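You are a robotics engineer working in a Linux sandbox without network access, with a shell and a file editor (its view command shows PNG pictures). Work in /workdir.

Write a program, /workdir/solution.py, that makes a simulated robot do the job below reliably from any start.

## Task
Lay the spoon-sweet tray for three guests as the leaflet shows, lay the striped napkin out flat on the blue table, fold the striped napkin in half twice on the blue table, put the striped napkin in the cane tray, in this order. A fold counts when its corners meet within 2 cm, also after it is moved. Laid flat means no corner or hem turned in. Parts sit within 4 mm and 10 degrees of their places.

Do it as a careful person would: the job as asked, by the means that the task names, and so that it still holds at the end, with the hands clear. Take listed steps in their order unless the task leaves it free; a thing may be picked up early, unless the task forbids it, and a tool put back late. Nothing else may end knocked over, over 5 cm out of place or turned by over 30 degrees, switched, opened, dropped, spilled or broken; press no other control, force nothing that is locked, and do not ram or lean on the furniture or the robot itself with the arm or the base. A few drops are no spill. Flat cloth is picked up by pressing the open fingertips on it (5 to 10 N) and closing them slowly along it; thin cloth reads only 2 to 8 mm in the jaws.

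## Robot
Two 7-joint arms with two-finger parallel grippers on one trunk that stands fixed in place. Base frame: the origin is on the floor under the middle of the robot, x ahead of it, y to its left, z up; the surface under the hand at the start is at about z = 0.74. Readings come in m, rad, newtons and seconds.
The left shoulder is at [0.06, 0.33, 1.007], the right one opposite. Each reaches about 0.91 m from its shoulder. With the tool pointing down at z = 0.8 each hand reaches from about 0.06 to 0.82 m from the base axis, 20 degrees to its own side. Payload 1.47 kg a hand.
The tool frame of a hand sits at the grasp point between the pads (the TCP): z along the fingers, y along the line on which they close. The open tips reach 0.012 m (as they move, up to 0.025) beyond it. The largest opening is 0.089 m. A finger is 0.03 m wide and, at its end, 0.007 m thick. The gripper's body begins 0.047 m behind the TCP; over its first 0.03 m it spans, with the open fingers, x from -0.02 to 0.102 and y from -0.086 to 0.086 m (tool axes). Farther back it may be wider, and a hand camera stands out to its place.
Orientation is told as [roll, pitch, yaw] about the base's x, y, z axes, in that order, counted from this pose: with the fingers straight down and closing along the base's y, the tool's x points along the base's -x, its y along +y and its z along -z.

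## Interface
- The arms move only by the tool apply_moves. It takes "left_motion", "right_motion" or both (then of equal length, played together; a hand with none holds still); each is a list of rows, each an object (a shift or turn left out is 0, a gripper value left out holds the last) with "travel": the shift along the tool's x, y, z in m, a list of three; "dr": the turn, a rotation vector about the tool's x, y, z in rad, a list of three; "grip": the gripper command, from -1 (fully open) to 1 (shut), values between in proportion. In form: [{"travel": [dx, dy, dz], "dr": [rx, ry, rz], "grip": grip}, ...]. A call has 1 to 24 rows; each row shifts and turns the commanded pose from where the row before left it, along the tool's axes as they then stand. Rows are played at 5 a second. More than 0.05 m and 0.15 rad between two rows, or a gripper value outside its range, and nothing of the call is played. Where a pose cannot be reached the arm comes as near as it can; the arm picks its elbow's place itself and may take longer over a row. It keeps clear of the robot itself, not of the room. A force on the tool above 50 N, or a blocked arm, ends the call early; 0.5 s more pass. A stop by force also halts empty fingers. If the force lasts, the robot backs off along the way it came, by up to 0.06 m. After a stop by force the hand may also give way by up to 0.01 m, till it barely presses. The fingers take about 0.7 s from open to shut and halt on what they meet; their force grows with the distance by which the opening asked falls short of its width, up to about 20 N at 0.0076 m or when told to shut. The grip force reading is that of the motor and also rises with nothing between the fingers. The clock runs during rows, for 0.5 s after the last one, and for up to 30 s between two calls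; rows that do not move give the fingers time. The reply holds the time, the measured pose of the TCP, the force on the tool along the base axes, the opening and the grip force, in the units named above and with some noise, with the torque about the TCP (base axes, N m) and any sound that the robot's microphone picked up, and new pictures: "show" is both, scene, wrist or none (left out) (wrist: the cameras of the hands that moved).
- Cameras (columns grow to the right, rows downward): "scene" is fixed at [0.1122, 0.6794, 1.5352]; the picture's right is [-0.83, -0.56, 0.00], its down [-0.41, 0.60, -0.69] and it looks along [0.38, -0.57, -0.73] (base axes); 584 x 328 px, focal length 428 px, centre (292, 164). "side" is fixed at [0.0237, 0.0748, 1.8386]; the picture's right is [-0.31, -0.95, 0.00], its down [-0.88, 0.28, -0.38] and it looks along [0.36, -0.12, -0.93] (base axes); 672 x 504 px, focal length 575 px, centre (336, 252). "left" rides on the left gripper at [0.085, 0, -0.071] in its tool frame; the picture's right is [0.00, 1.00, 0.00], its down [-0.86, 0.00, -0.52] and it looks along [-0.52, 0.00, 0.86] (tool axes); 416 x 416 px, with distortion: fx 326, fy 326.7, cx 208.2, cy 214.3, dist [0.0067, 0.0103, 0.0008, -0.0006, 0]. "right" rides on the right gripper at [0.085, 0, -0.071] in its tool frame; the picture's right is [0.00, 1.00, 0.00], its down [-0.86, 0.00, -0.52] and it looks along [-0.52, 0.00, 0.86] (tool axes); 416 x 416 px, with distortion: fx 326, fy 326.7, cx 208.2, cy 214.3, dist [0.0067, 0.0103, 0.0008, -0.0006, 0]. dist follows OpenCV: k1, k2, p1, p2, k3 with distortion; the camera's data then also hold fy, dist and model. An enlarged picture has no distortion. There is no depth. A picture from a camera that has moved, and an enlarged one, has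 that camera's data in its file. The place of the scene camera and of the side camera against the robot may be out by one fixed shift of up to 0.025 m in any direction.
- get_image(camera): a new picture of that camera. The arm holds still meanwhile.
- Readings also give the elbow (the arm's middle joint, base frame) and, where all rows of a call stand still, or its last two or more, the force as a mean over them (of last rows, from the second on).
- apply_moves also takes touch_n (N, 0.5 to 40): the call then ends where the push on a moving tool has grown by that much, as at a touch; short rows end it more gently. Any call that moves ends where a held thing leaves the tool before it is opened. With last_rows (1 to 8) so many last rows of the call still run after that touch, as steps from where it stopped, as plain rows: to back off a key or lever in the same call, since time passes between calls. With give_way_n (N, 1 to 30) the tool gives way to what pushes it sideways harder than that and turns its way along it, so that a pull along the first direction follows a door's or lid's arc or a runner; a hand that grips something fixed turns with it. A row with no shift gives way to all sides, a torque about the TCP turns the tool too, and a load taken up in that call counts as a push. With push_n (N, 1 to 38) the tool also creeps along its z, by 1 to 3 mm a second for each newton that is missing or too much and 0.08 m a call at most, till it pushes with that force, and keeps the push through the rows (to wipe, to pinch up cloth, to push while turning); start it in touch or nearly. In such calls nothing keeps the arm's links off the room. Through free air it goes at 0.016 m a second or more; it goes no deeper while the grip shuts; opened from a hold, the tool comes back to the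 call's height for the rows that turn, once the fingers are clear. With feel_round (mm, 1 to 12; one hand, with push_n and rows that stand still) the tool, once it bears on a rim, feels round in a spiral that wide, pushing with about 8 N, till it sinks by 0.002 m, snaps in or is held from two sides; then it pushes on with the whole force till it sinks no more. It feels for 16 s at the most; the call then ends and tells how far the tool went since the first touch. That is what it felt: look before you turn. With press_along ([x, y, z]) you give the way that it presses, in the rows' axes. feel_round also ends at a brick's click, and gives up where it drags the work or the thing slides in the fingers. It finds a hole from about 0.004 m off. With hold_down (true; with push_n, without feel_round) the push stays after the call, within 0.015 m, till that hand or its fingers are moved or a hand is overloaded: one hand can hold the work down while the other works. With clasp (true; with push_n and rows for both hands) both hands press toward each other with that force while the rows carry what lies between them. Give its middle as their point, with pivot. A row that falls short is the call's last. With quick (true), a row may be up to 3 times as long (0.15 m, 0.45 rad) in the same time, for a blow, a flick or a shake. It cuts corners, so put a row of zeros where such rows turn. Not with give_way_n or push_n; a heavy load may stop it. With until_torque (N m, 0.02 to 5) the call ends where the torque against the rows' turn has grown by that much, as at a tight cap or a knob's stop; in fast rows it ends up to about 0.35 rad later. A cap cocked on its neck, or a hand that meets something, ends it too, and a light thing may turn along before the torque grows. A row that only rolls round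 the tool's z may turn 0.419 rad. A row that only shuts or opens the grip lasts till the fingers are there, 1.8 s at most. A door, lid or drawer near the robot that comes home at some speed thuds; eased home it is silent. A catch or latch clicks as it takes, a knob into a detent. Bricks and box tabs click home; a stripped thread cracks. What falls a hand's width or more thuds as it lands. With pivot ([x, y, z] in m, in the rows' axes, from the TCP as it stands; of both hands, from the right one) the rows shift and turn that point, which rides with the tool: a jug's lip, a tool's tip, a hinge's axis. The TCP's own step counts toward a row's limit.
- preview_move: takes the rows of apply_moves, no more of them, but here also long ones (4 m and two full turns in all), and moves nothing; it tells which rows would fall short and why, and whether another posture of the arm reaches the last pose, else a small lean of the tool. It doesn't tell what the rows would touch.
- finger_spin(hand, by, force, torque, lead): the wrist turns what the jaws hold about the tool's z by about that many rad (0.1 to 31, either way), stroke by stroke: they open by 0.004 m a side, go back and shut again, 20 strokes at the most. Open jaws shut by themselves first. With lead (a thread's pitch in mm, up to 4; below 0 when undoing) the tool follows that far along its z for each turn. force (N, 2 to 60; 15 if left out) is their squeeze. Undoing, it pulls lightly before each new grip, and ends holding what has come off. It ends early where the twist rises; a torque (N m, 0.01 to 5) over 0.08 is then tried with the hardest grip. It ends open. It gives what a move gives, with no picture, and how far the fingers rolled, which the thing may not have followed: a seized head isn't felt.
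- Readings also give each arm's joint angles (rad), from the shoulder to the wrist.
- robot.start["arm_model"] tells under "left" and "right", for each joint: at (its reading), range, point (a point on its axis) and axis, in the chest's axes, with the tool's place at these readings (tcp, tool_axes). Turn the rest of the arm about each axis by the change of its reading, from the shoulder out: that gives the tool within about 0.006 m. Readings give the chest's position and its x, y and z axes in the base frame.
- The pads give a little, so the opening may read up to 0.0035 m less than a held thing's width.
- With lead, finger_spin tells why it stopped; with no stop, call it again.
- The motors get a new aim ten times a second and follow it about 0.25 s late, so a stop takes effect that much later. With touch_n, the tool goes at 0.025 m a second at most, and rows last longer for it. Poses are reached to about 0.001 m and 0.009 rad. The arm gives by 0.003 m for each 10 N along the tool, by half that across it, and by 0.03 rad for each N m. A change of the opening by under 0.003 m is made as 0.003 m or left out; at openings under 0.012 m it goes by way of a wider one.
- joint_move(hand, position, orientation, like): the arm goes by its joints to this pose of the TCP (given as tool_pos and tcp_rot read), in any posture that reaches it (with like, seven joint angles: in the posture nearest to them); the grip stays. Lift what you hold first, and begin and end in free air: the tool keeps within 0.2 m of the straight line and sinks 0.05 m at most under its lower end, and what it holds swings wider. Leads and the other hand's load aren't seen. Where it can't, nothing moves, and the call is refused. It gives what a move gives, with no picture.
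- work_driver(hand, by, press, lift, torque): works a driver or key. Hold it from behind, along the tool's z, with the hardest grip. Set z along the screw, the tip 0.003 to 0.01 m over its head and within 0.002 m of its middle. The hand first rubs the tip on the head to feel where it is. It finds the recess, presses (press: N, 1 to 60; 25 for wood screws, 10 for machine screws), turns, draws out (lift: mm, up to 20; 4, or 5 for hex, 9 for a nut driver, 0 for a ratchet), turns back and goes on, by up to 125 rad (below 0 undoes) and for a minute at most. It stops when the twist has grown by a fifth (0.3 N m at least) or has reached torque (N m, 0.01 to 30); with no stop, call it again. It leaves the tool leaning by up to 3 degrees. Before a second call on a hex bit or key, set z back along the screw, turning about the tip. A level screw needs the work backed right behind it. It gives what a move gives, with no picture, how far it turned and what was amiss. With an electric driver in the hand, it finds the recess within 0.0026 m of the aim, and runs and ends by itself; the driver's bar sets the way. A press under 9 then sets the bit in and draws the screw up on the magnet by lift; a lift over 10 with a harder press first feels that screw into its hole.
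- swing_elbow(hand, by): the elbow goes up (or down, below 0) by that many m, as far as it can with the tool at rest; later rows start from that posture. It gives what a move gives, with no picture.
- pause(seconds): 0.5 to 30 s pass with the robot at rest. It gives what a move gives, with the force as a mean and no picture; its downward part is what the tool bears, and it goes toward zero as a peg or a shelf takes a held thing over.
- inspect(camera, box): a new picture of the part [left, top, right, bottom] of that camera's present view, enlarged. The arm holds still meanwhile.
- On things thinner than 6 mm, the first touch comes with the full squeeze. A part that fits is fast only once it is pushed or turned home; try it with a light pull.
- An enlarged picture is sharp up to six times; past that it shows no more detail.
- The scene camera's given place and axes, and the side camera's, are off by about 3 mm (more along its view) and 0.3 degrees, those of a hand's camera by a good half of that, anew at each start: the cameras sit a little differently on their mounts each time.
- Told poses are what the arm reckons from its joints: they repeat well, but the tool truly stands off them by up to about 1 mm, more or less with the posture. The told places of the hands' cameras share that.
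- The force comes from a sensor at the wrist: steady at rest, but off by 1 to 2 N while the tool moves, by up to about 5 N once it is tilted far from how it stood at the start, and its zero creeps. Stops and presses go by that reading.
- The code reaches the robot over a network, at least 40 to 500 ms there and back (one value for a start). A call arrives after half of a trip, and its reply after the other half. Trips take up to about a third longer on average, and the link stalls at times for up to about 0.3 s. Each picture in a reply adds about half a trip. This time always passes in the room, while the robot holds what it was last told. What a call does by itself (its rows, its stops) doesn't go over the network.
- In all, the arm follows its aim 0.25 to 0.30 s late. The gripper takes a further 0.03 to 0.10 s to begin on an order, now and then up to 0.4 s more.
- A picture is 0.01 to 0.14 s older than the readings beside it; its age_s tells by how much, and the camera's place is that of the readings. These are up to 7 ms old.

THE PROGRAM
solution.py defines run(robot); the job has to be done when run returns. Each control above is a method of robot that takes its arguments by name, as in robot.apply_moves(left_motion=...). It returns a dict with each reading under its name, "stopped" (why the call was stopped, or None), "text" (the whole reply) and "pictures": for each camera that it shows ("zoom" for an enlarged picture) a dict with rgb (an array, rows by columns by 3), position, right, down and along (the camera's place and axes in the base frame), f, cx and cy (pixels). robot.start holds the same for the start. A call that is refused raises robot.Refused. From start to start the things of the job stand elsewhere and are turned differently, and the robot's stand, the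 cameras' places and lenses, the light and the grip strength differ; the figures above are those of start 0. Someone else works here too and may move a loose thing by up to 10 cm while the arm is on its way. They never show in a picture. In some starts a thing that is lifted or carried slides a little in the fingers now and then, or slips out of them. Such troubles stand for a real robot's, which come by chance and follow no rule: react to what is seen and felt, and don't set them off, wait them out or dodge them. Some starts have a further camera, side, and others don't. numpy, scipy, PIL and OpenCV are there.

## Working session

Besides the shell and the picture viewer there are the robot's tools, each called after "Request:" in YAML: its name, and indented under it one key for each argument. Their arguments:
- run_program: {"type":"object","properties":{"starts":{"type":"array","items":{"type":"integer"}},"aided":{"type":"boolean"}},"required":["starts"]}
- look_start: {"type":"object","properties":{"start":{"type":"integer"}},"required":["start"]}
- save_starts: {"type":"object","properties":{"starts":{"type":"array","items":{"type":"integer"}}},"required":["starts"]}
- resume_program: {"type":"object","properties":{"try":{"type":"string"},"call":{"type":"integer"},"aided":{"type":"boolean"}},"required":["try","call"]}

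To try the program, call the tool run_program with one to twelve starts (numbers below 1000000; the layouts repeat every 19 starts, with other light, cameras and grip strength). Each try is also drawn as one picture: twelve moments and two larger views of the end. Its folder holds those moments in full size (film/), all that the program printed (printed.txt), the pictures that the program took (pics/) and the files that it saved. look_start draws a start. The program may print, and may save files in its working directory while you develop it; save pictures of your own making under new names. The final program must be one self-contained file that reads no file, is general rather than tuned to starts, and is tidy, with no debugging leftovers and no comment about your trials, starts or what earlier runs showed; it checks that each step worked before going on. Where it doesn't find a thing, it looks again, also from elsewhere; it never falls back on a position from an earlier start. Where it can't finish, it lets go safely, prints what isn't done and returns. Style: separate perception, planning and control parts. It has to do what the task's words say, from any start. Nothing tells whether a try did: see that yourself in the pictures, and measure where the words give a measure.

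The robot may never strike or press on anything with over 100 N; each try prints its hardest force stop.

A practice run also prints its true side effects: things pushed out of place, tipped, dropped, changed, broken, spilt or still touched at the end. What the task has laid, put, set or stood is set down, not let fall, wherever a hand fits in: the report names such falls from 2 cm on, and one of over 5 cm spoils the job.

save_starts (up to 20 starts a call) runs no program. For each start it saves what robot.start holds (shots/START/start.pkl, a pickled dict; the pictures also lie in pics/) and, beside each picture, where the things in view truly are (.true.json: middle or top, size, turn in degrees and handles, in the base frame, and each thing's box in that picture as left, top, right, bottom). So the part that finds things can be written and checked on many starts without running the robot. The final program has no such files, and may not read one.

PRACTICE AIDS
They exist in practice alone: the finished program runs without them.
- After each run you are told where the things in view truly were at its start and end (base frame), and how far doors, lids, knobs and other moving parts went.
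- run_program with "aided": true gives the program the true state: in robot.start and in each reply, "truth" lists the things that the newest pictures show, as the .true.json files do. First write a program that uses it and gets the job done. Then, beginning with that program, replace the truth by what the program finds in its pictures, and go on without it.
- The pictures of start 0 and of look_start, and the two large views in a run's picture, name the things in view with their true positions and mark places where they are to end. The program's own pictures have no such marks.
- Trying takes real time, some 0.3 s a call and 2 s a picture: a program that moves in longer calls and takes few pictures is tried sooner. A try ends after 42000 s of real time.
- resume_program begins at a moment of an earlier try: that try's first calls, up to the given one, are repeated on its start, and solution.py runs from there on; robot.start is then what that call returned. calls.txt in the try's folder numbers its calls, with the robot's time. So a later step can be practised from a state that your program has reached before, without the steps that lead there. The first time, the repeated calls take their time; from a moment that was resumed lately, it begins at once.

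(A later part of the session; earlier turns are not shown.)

View /workdir/v/side_0.png

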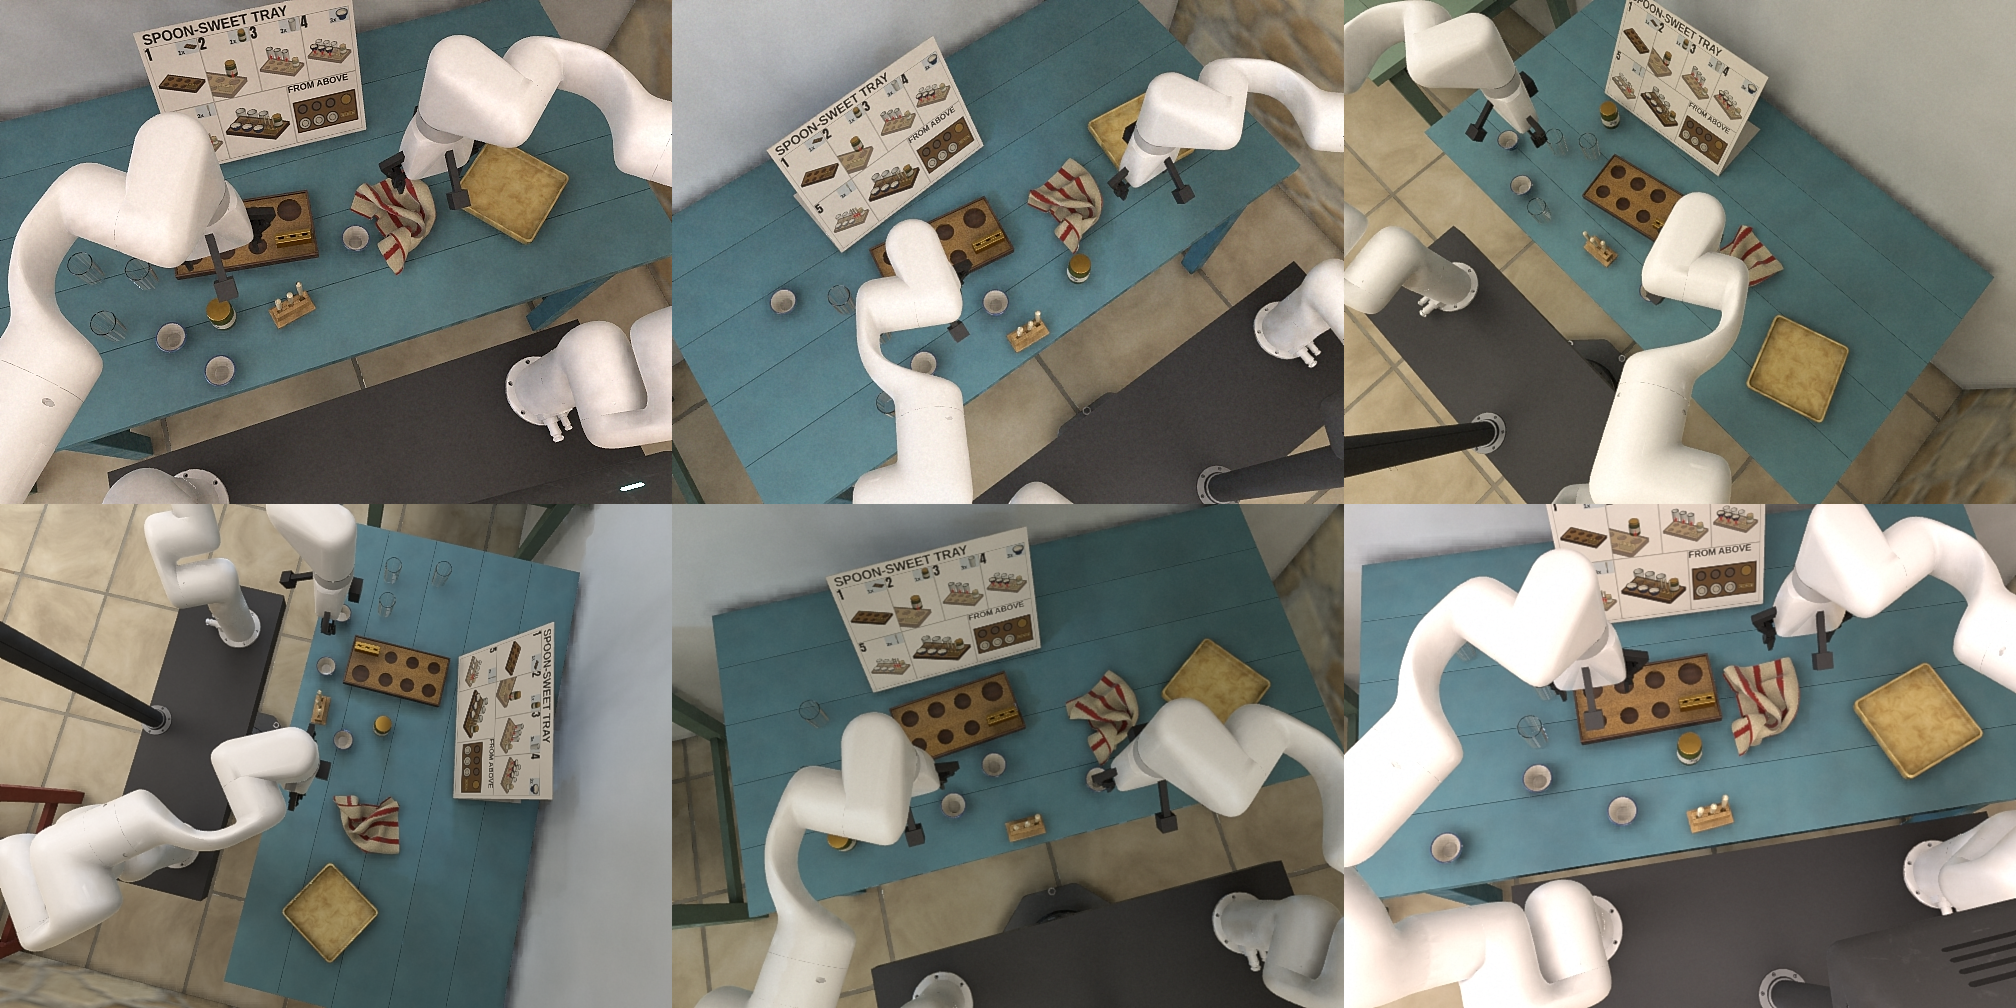

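```bash
cd /workdir; ls -la . v
```

```text
.:
total 24
drwxr-xr-x  6 agent agent 4096 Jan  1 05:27 .
drwxr-xr-x 22 root  root  4096 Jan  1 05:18 ..
drwxr-xr-x  2 agent agent 4096 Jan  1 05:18 pics
drwxr-xr-x 21 agent agent 4096 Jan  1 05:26 shots
drwxr-xr-x  3 agent agent 4096 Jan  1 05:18 start0
drwxr-xr-x  2 agent agent 4096 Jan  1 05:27 v

v:
total 8696
drwxr-xr-x 2 agent agent    4096 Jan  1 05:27 .
drwxr-xr-x 6 agent agent    4096 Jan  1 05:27 ..
-rw-r--r-- 1 agent agent 2811116 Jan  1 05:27 side_0.png
-rw-r--r-- 1 agent agent 2766851 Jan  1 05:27 side_12.png
-rw-r--r-- 1 agent agent  547007 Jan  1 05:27 side_18.png
-rw-r--r-- 1 agent agent 2764242 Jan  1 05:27 side_6.png
```

View /workdir/v/side_6.png

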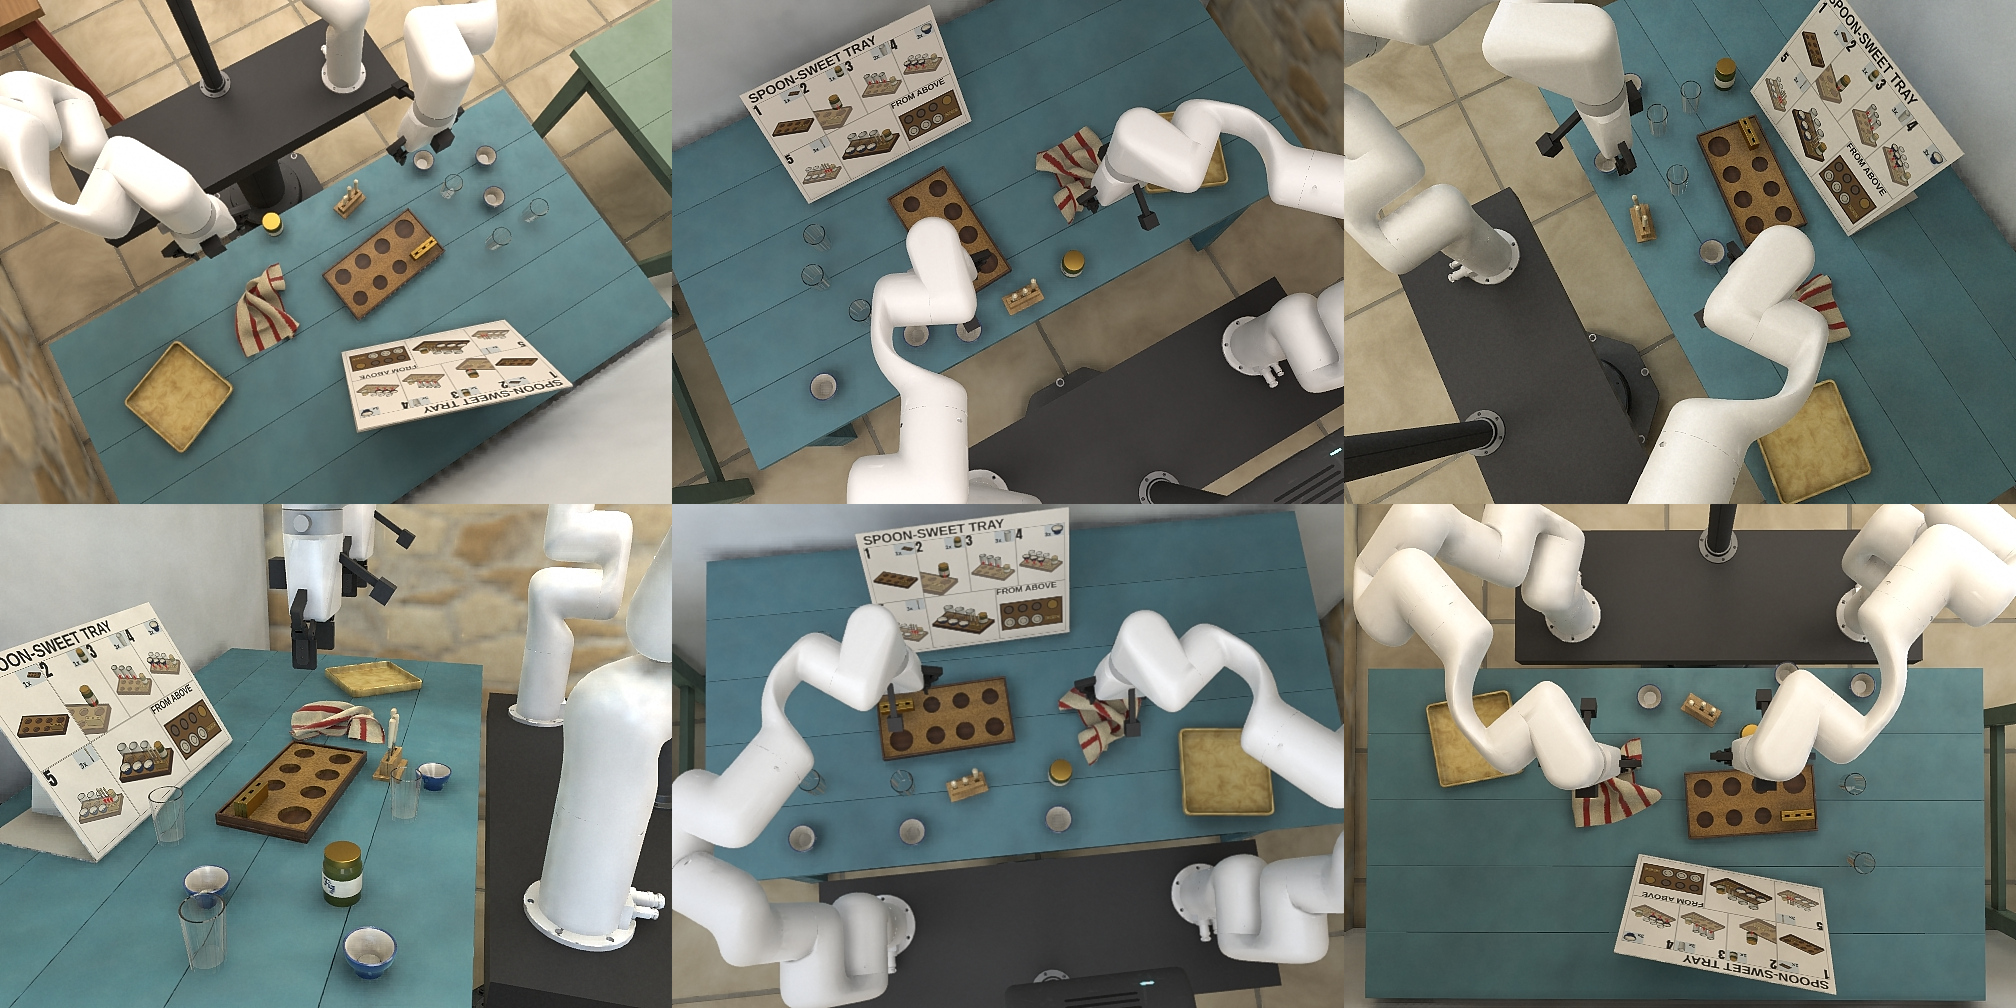

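View /workdir/v/side_12.png

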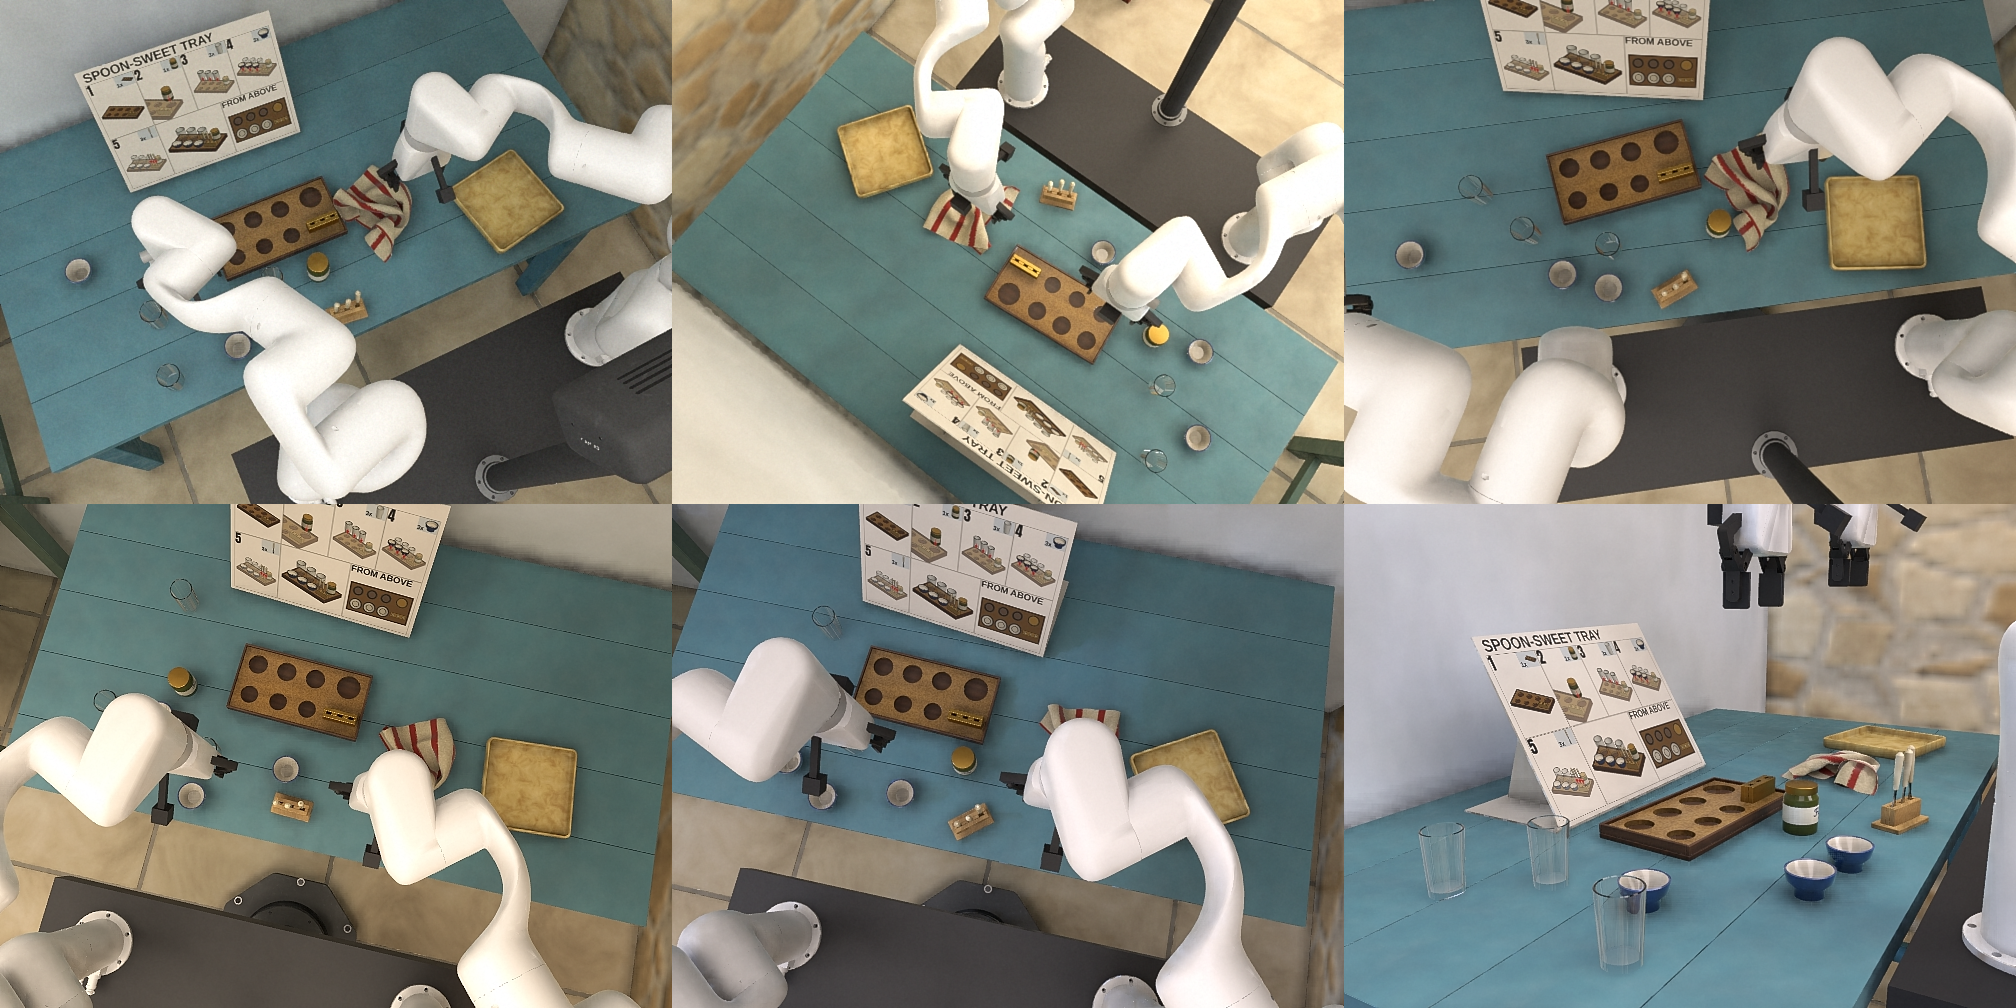

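```bash
cd /workdir; mkdir -p dev; cat > dev/base.py <<'EOF'
import numpy as np, cv2, pickle, time
from scipy.spatial.transform import Rotation as Rot
R0 = np.diag([-1.0, 1.0, -1.0])
def tool_rot(yaw=0.0, pitch=0.0, roll=0.0):
    return Rot.from_euler('xyz', [roll, pitch, yaw]).as_matrix() @ R0
class Rig:
    def __init__(s, robot):
        s.r = robot; s.last = robot.start; s.n = 0
    def pose(s, h):
        return np.array(s.last[h+'_tool_pos']), Rot.from_euler('xyz', s.last[h+'_tcp_rot']).as_matrix() @ R0
    def rows(s, h, p1, R1=None, step=0.04, rstep=0.14, grip=None):
        p, R = s.pose(h)
        R1 = R if R1 is None else R1
        rv = Rot.from_matrix(R.T @ R1).as_rotvec()
        d = np.array(p1) - p
        n = max(1, int(np.ceil(max(np.linalg.norm(d)/step, np.linalg.norm(rv)/rstep))))
        out = []
        for i in range(n):
            Ri = R @ Rot.from_rotvec(rv*i/n).as_matrix()
            row = {'travel': list(map(float, Ri.T @ d / n)), 'dr': list(map(float, rv/n))}
            if grip is not None: row['grip'] = grip
            out.append(row)
        return out
    def go(s, h, p1, R1=None, step=0.04, rstep=0.14, grip=None, **kw):
        rows = s.rows(h, p1, R1, step, rstep, grip)
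        for i in range(0, len(rows), 24):
            s.last = s.r.apply_moves(**{h+'_motion': rows[i:i+24]}, **kw)
            if s.last['stopped']: print('STOPPED', s.last['stopped']); break
        return s.last
    def pic(s, cam, name=None, box=None):
        rep = s.r.get_image(camera=cam) if box is None else s.r.inspect(camera=cam, box=box)
        p = rep['pictures'][cam if box is None else 'zoom']
        if name:
            pickle.dump(dict(p, truth=rep.get('truth')), open(name+'.pkl','wb'))
            cv2.imwrite(name+'.png', p['rgb'][...,::-1])
        return p
EOF
cat dev/base.py > solution.py; cat >> solution.py <<'EOF'
def run(robot):
    g = Rig(robot)
    T = robot.start['truth']
    print(type(T))
    things = T['things'] if isinstance(T, dict) else T
    def find(n): return [t for t in things if t['name']==n and 'centre' in t]
    t0=time.time()
    g.go('left', [0.35,0.45,1.1]); print(g.last['text']); print(g.last.keys())
    g.pic('side','leaf_all',[130,0,380,180]); print(time.time()-t0)
    g.pic('side','leaf_above',[280,65,370,140])
    g.pic('side','leaf_fin',[210,85,295,155])
    g.pic('side','leaf_5',[150,100,230,165])
    g.pic('side','leaf_12',[135,30,255,105])
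    g.pic('side','leaf_34',[245,0,365,85])
    g.pic('side','tray_side',[170,180,330,290])
    def look(h, c, dist, yaw=0, pitch=0):
        R = tool_rot(yaw, pitch)
        along = R @ np.array([-0.52,0,0.86]); along/=np.linalg.norm(along)
        cam = np.array(c) - dist*along
        p = cam - R @ np.array([0.085,0,-0.071])
        g.go(h,p,R); print(p, g.last[h+'_tool_pos'], g.last[h+'_tcp_rot'], g.last['time_s'])
    fb = find('fork block')[0]['centre']
    look('left',[fb[0],fb[1],0.8],0.25); g.pic('left','fork_a'); g.pic('left','fork_az',[108,100,308,300])
    tr = find('serving tray')[0]['centre']
    look('left',tr,0.33,0,0.5); g.pic('left','tray_a');
    p=g.pic('left','tray_az',[0,0,416,416]); print({k:(v if k!='rgb' else v.shape) for k,v in p.items()})
    look('left',[0.49,0.03,0.78],0.2,0,0.0); g.pic('left','rack_a'); g.pic('left','rack_az',[108,100,308,300])
    g.go('left',[0.45,0.2,1.0])
    look('left',find('guest glass')[0]['centre'],0.25); g.pic('left','glass_a'); g.pic('left','glass_az',[108,100,308,300])
    look('left',[0.361,0.3,0.756],0.25); g.pic('left','dish_a'); g.pic('left','dish_az',[108,100,308,300])
    g.pic('right','nap_z',[100,20,340,260])
    print(time.time()-t0)
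EOF
```

```text
(no output)
```

Request:
run_program:
  starts: [0]
  aided: true

```text
start 0: the program ran to its end; ended at 19 s after 25 calls; force stops 0; side effects: none; picture: runs/002_start0/film.png
truly, at the start (base frame, m): serving tray middle [0.536, 0.117, 0.761], turned -98.0 degrees; guest glass middle [0.41, 0.405, 0.778], turned 129.0 degrees; sweet dish middle [0.271, 0.227, 0.756], turned 111.0 degrees; sweet fork middle [0.344, 0.09, 0.8], turned -78.0 degrees; guest glass middle [0.54, 0.428, 0.778], turned 31.0 degrees; sweet dish middle [0.361, 0.3, 0.756], turned -75.0 degrees; sweet fork middle [0.349, 0.066, 0.8], turned -78.0 degrees; guest glass middle [0.496, 0.326, 0.778], turned 56.0 degrees; sweet dish middle [0.449, -0.097, 0.756], turned -111.0 degrees; sweet fork middle [0.359, 0.044, 0.8], turned -78.0 degrees; fig sweet jar middle [0.374, 0.199, 0.774], turned 131.0 degrees; striped napkin middle [0.468, -0.205, 0.755], its own corners [[0.357, -0.154, 0.741], [0.399, -0.19, 0.741], [0.548, -0.212, 0.741], [0.526, -0.111, 0.742]], 32% lying open; blue table top [0.605, -0.05, 0.74], turned 90.0 degrees; cane tray top [0.466, -0.45, 0.745], turned 128.0 degrees; fork block middle [0.352, 0.067, 0.757], turned -78.0 degrees; cane tray middle [0.466, -0.45, 0.751], turned -52.0 degrees
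truly, at the end (base frame, m): serving tray middle [0.536, 0.117, 0.761], turned -98.0 degrees; guest glass middle [0.41, 0.405, 0.778], turned 129.0 degrees; sweet dish middle [0.271, 0.227, 0.756], turned 111.0 degrees; sweet fork middle [0.344, 0.09, 0.8], turned -78.0 degrees; guest glass middle [0.54, 0.428, 0.778], turned 31.0 degrees; sweet dish middle [0.361, 0.3, 0.756], turned -75.0 degrees; sweet fork middle [0.349, 0.066, 0.8], turned -78.0 degrees; guest glass middle [0.496, 0.326, 0.778], turned 56.0 degrees; sweet dish middle [0.449, -0.097, 0.756], turned -111.0 degrees; sweet fork middle [0.359, 0.044, 0.8], turned -78.0 degrees; fig sweet jar middle [0.374, 0.199, 0.774], turned 131.0 degrees; striped napkin middle [0.468, -0.205, 0.755], its own corners [[0.357, -0.154, 0.741], [0.399, -0.19, 0.741], [0.548, -0.212, 0.741], [0.526, -0.111, 0.742]], 32% lying open; blue table top [0.605, -0.05, 0.74], turned 90.0 degrees; cane tray top [0.466, -0.45, 0.745], turned 128.0 degrees; fork block middle [0.352, 0.067, 0.757], turned -78.0 degrees; cane tray middle [0.466, -0.45, 0.751], turned -52.0 degrees
<class 'list'>
time_s: 2.2
left_tool_pos: [0.3497, 0.4497, 1.1005]
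left_tcp_rot: [-0.003, 0.0, 0.0]
left_ft_force: [-0.3, -0.6, -0.2]
left_ft_torque: [0.08, -0.05, 0.0]
left_width: 0.0887
left_grip_force: 0.0
left_joint angles: [0.901, -0.934, -0.73, 2.112, -0.578, 1.778, -2.866]
left_elbow: [-0.0451, 0.5179, 1.2129]
right_tool_pos: [0.4181, -0.1996, 1.0205]
right_tcp_rot: [0.0, 0.0, 0.0]
right_ft_force: [0.4, 0.2, -0.6]
right_ft_torque: [-0.03, 0.06, 0.0]
right_width: 0.0887
right_grip_force: 0.1
right_joint angles: [1.398, -0.546, -0.853, 2.199, -0.414, 1.344, -2.419]
right_elbow: [0.0781, -0.458, 1.2748]
left joints allow a turn about the tool's z of: [1.047, -6.283]
chest position: [-0.0001, 0.0002, 1.0069]
chest axes: [[1.0, 0.0, 0.0], [0.0, 1.0, 0.0001], [0.0, -0.0001, 1.0]]
dict_keys(['stopped', 'text', 'time_s', 'left_tool_pos', 'left_tcp_rot', 'left_ft_force', 'left_ft_torque', 'left_width', 'left_grip_force', 'left_joint angles', 'left_elbow', 'right_tool_pos', 'right_tcp_rot', 'right_ft_force', 'right_ft_torque', 'right_width', 'right_grip_force', 'right_joint angles', 'right_elbow', "left joints allow a turn about the tool's z of", 'chest position', 'chest axes', 'truth', 'pictures'])
2.5940730571746826
[0.30764517 0.067      0.942933  ] [0.3078, 0.0671, 0.941] [0.003, 0.0, 0.002] 5.8
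[0.56209523 0.117      0.98762351] [0.5621, 0.1163, 0.9891] [0.0, 0.497, -0.004] 8.8
{'position': array([0.5225, 0.1169, 1.0918]), 'right': array([0.0038, 1.    , 0.    ]), 'down': array([ 0.999 , -0.0038,  0.0458]), 'along': array([ 4.58e-02, -1.00e-04, -9.99e-01]), 'f': 327.4, 'cx': 207.8, 'cy': 214.4, 'age_s': 0.026, 'rgb': (416, 416, 3)}
[0.47151613 0.03       0.8801464 ] [0.4723, 0.0308, 0.8791] [0.002, 0.0, 0.004] 11.4
[0.36564517 0.405      0.920933  ] [0.3662, 0.4057, 0.9219] [-0.004, 0.0, -0.005] 16.8
[0.31664517 0.3        0.898933  ] [0.317, 0.2999, 0.898] [0.004, 0.0, 0.003] 18.4
26.97304940223694
```

```bash
cd /workdir; ls runs/002_start0 runs/002_start0/*/ ; cat runs/002_start0/calls.txt | cut -c1-200 | head -30; cat > dev/mont.py <<'EOF'
import sys
from PIL import Image, ImageDraw
out, cols, size = sys.argv[1], int(sys.argv[2]), int(sys.argv[3])
fs = sys.argv[4:]
ims=[Image.open(f).convert('RGB') for f in fs]
ims=[im.resize((size,int(im.height*size/im.width)),Image.LANCZOS) for im in ims]
h=max(i.height for i in ims)
W=Image.new('RGB',(cols*size,h*((len(ims)+cols-1)//cols)))
for i,(im,f) in enumerate(zip(ims,fs)):
    ImageDraw.Draw(im).text((3,3),'/'.join(f.split('/')[-3:])[-40:],fill=(255,255,0))
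    W.paste(im,((i%cols)*size,(i//cols)*h))
W.save(out)
EOF
cd runs/002_start0; python3 -c "
from PIL import Image;import glob
for f in glob.glob('*.png'): print(f,Image.open(f).size)"; python3 ../../dev/mont.py ../../v/a.png 3 600 leaf_all.png leaf_above.png leaf_fin.png leaf_12.png leaf_34.png leaf_5.png
```

```text
runs/002_start0:
calls.txt
dish_a.pkl
dish_a.png
dish_az.pkl
dish_az.png
film
film.png
fork_a.pkl
fork_a.png
fork_az.pkl
fork_az.png
glass_a.pkl
glass_a.png
glass_az.pkl
glass_az.png
leaf_12.pkl
leaf_12.png
leaf_34.pkl
leaf_34.png
leaf_5.pkl
leaf_5.png
leaf_above.pkl
leaf_above.png
leaf_all.pkl
leaf_all.png
leaf_fin.pkl
leaf_fin.png
nap_z.pkl
nap_z.png
pics
printed.txt
rack_a.pkl
rack_a.png
rack_az.pkl
rack_az.png
solution.py
tray_a.pkl
tray_a.png
tray_az.pkl
tray_az.png
tray_side.pkl
tray_side.png

runs/002_start0/film/:
00_0s.png
01_0s.png
02_6s.png
03_6s.png
04_6s.png
05_11s.png
06_11s.png
07_17s.png
08_17s.png
09_17s.png
10_19s.png
11_19s.png

runs/002_start0/pics/:
000_left.json
000_left.png
000_right.json
000_right.png
000_scene.json
000_scene.png
000_side.json
000_side.png
002_zoom.json
002_zoom.png
003_zoom.json
003_zoom.png
004_zoom.json
004_zoom.png
005_zoom.json
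005_zoom.png
006_zoom.json
006_zoom.png
007_zoom.json
007_zoom.png
008_zoom.json
008_zoom.png
011_left.json
011_left.png
012_zoom.json
012_zoom.png
014_left.json
014_left.png
015_zoom.json
015_zoom.png
018_left.json
018_left.png
019_zoom.json
019_zoom.png
023_left.json
023_left.png
024_zoom.json
024_zoom.png
026_left.json
026_left.png
027_zoom.json
027_zoom.png
028_zoom.json
028_zoom.png
1 2.2 s apply_moves
2 2.3 s inspect
3 2.4 s inspect
4 2.5 s inspect
5 2.6 s inspect
6 2.7 s inspect
7 2.8 s inspect
8 2.9 s inspect
9 5.8 s apply_moves
10 5.9 s get_image
11 6.0 s inspect
12 8.8 s apply_moves
13 8.9 s get_image
14 9.0 s inspect
15 11.4 s apply_moves
16 11.5 s get_image
17 11.6 s inspect
18 14.2 s apply_moves
19 16.8 s apply_moves
20 16.9 s get_image
21 17.0 s inspect
22 18.4 s apply_moves
23 18.4 s get_image
24 18.5 s inspect
25 18.6 s inspect
leaf_12.png (672, 504)
dish_a.png (416, 416)
glass_a.png (416, 416)
tray_az.png (416, 416)
leaf_all.png (672, 504)
leaf_34.png (672, 504)
leaf_5.png (672, 504)
glass_az.png (416, 416)
rack_a.png (416, 416)
nap_z.png (416, 416)
leaf_above.png (672, 504)
dish_az.png (416, 416)
rack_az.png (416, 416)
tray_side.png (672, 504)
leaf_fin.png (672, 504)
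tray_a.png (416, 416)
fork_a.png (416, 416)
film.png (1280, 1000)
fork_az.png (416, 416)
```

View /workdir/v/a.png

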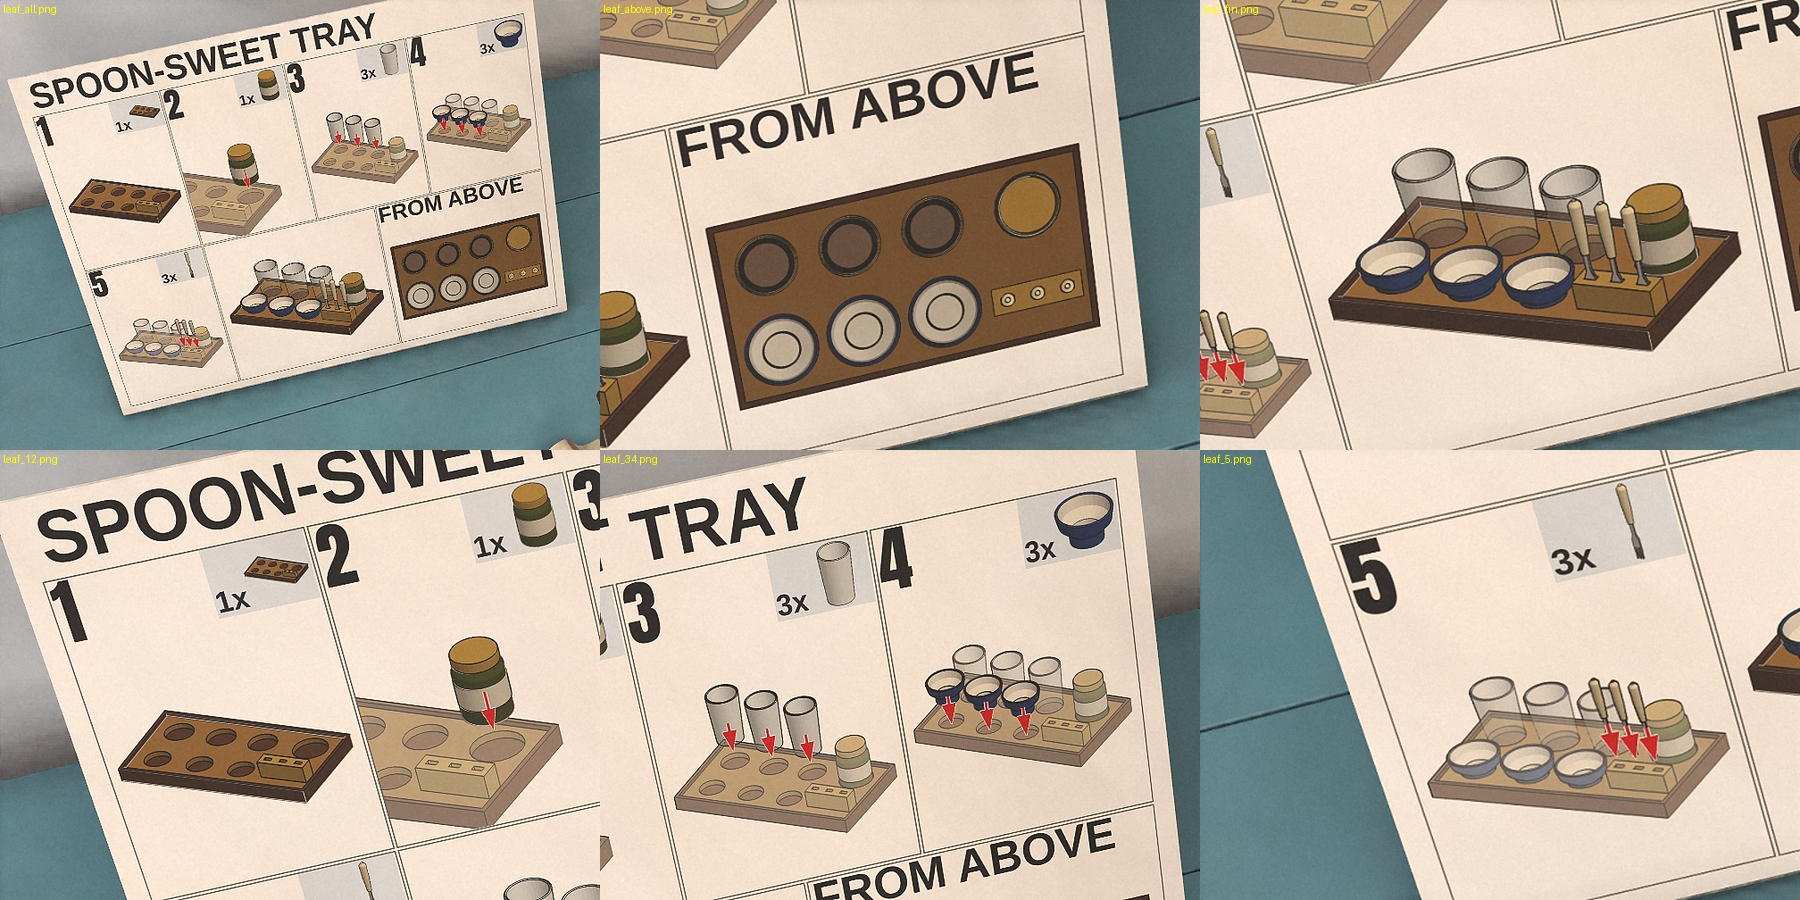

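```bash
cd /workdir/runs/002_start0; python3 ../../dev/mont.py ../../v/a.png 4 500 fork_a.png fork_az.png tray_a.png rack_az.png glass_a.png glass_az.png dish_az.png nap_z.png
```

```text
(no output)
```

View /workdir/v/a.png

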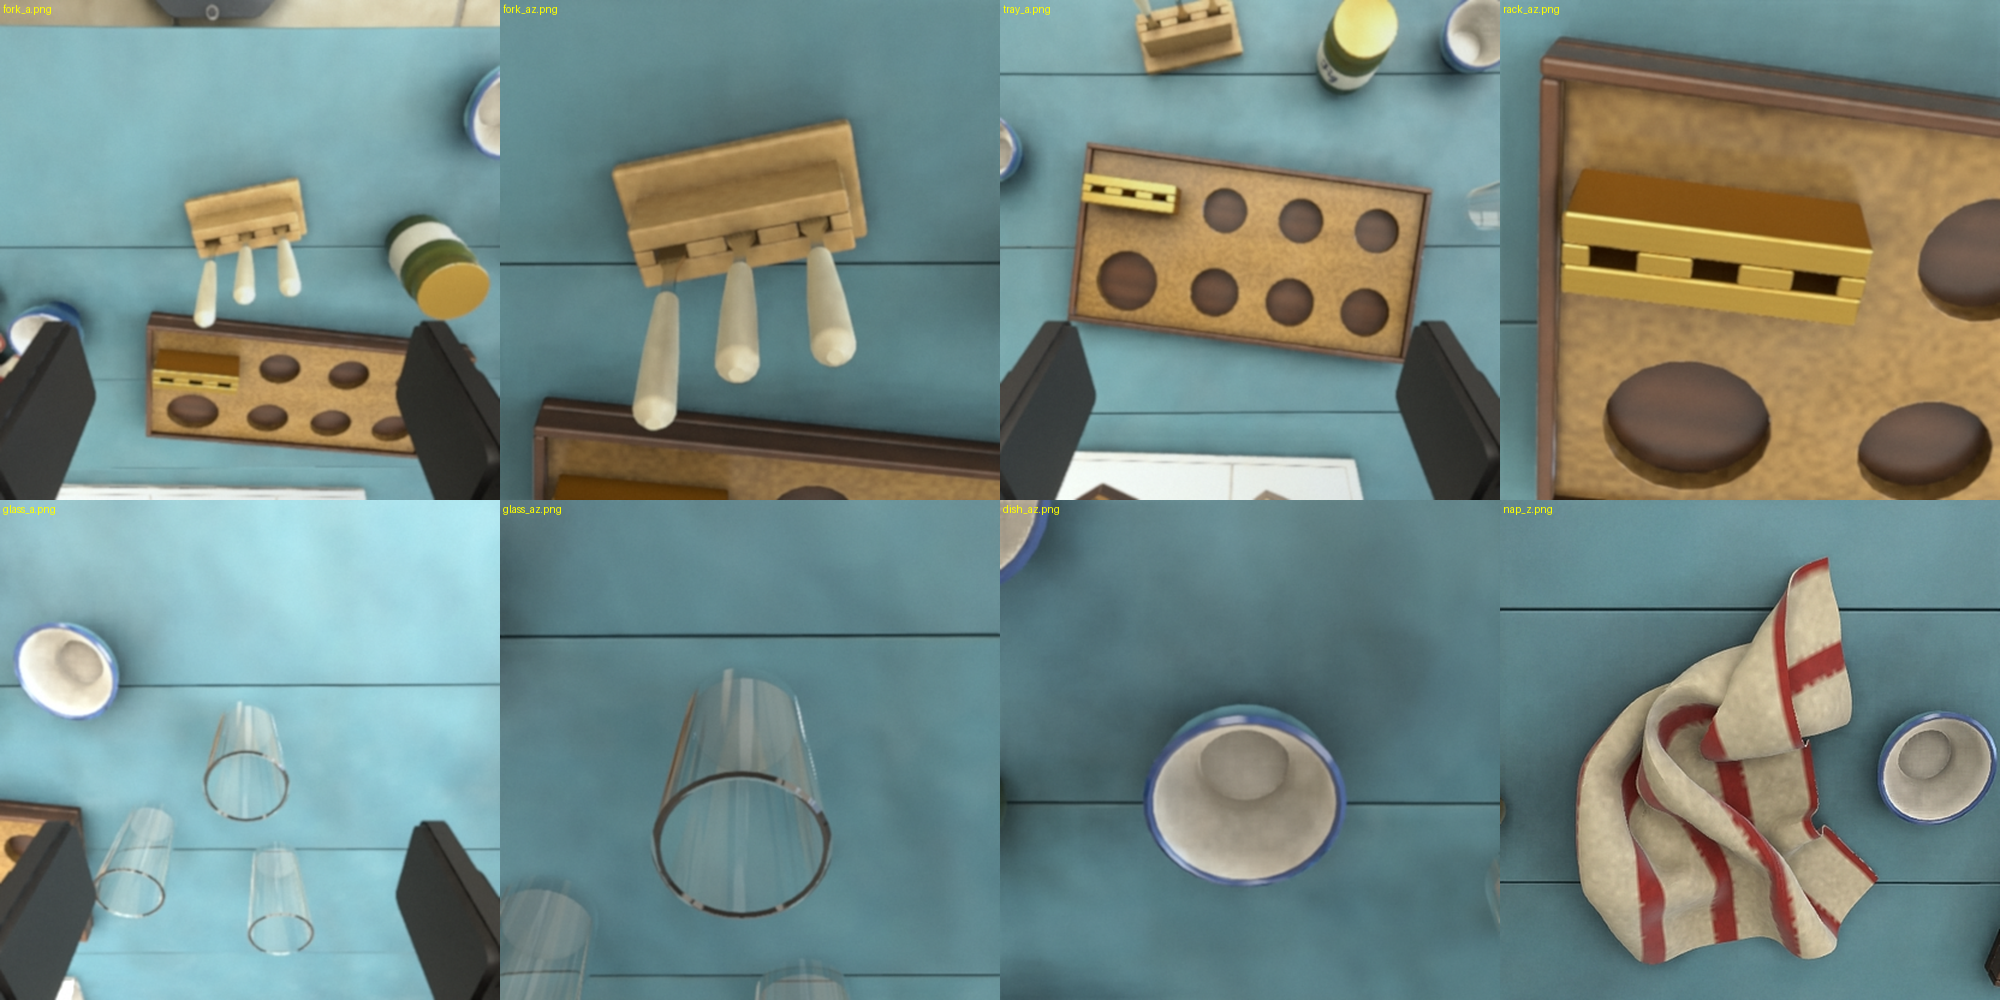

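```bash
cd /workdir; cat > dev/cam.py <<'EOF'
import numpy as np, cv2, json, pickle
def project(pic, P):
    P=np.asarray(P,float); d=P-np.asarray(pic['position'])
    x=d@np.asarray(pic['right']); y=d@np.asarray(pic['down']); z=d@np.asarray(pic['along'])
    x=x/z; y=y/z
    if 'dist' in pic:
        k1,k2,p1,p2,k3=pic['dist']; r2=np.minimum(x*x+y*y,2); g=1+k1*r2+k2*r2**2+k3*r2**3
        x,y=x*g+2*p1*x*y+p2*(r2+2*x*x), y*g+p1*(r2+2*y*y)+2*p2*x*y
    return np.stack([pic['cx']+pic['f']*x, pic['cy']+pic.get('fy',pic['f'])*y],-1)
def ortho(pic, c, half, res, z, yaw=0):
    """top view; up = +x, left = +y"""
    hx,hy=(half,half) if np.isscalar(half) else half
    a=np.arange(hx,-hx,-res); b=np.arange(hy,-hy,-res)
    A,B=np.meshgrid(a,b,indexing='ij')
    X=c[0]+A*np.cos(yaw)-B*np.sin(yaw); Y=c[1]+A*np.sin(yaw)+B*np.cos(yaw)
    uv=project(pic,np.stack([X,Y,np.full_like(X,z)],-1)).astype(np.float32)-0.5
    return cv2.remap(pic['rgb'],uv[...,0],uv[...,1],cv2.INTER_LINEAR)
def load(path):
    d=json.load(open(path.replace('.png','.json'))); d['rgb']=cv2.imread(path)[...,::-1].copy(); return d
def truth(s):
    seen={}
    for c in ['side','scene','left','right']:
        try: d=json.load(open(f'/workdir/shots/{s}/pics/000_{c}.true.json'))
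        except Exception: continue
        for t in d['things']: seen[(t['name'],tuple(t.get('centre',t.get('top'))))]=t
    return list(seen.values())
EOF
python3 - <<'EOF'
import sys; sys.path.insert(0,'dev')
from cam import *
tiles=[]
for s in range(19):
    st=pickle.load(open(f'shots/{s}/start.pkl','rb'))
    n=[t for t in truth(s) if t['name']=='striped napkin'][0]
    c=n['centre']
    im=ortho(st['pictures']['right'],c,0.17,0.001,0.75)
    for i,k in enumerate(n['own_corners']):
        u,v=int((c[1]+0.17-k[1])*1000),int((c[0]+0.17-k[0])*1000)
        cv2.circle(im,(u,v),4,(0,255,0),1); cv2.putText(im,f'{i}:{(k[2]-0.74)*1000:.0f}',(u+4,v),0,0.45,(255,255,0),1)
    cv2.putText(im,str(s),(5,20),0,0.7,(255,255,255),2)
    tiles.append(im[:340,:340])
tiles.append(tiles[0]*0)
cv2.imwrite('v/a.png',np.vstack([np.hstack(tiles[i:i+5]) for i in range(0,20,5)])[...,::-1])
EOF
```

```text
(no output)
```

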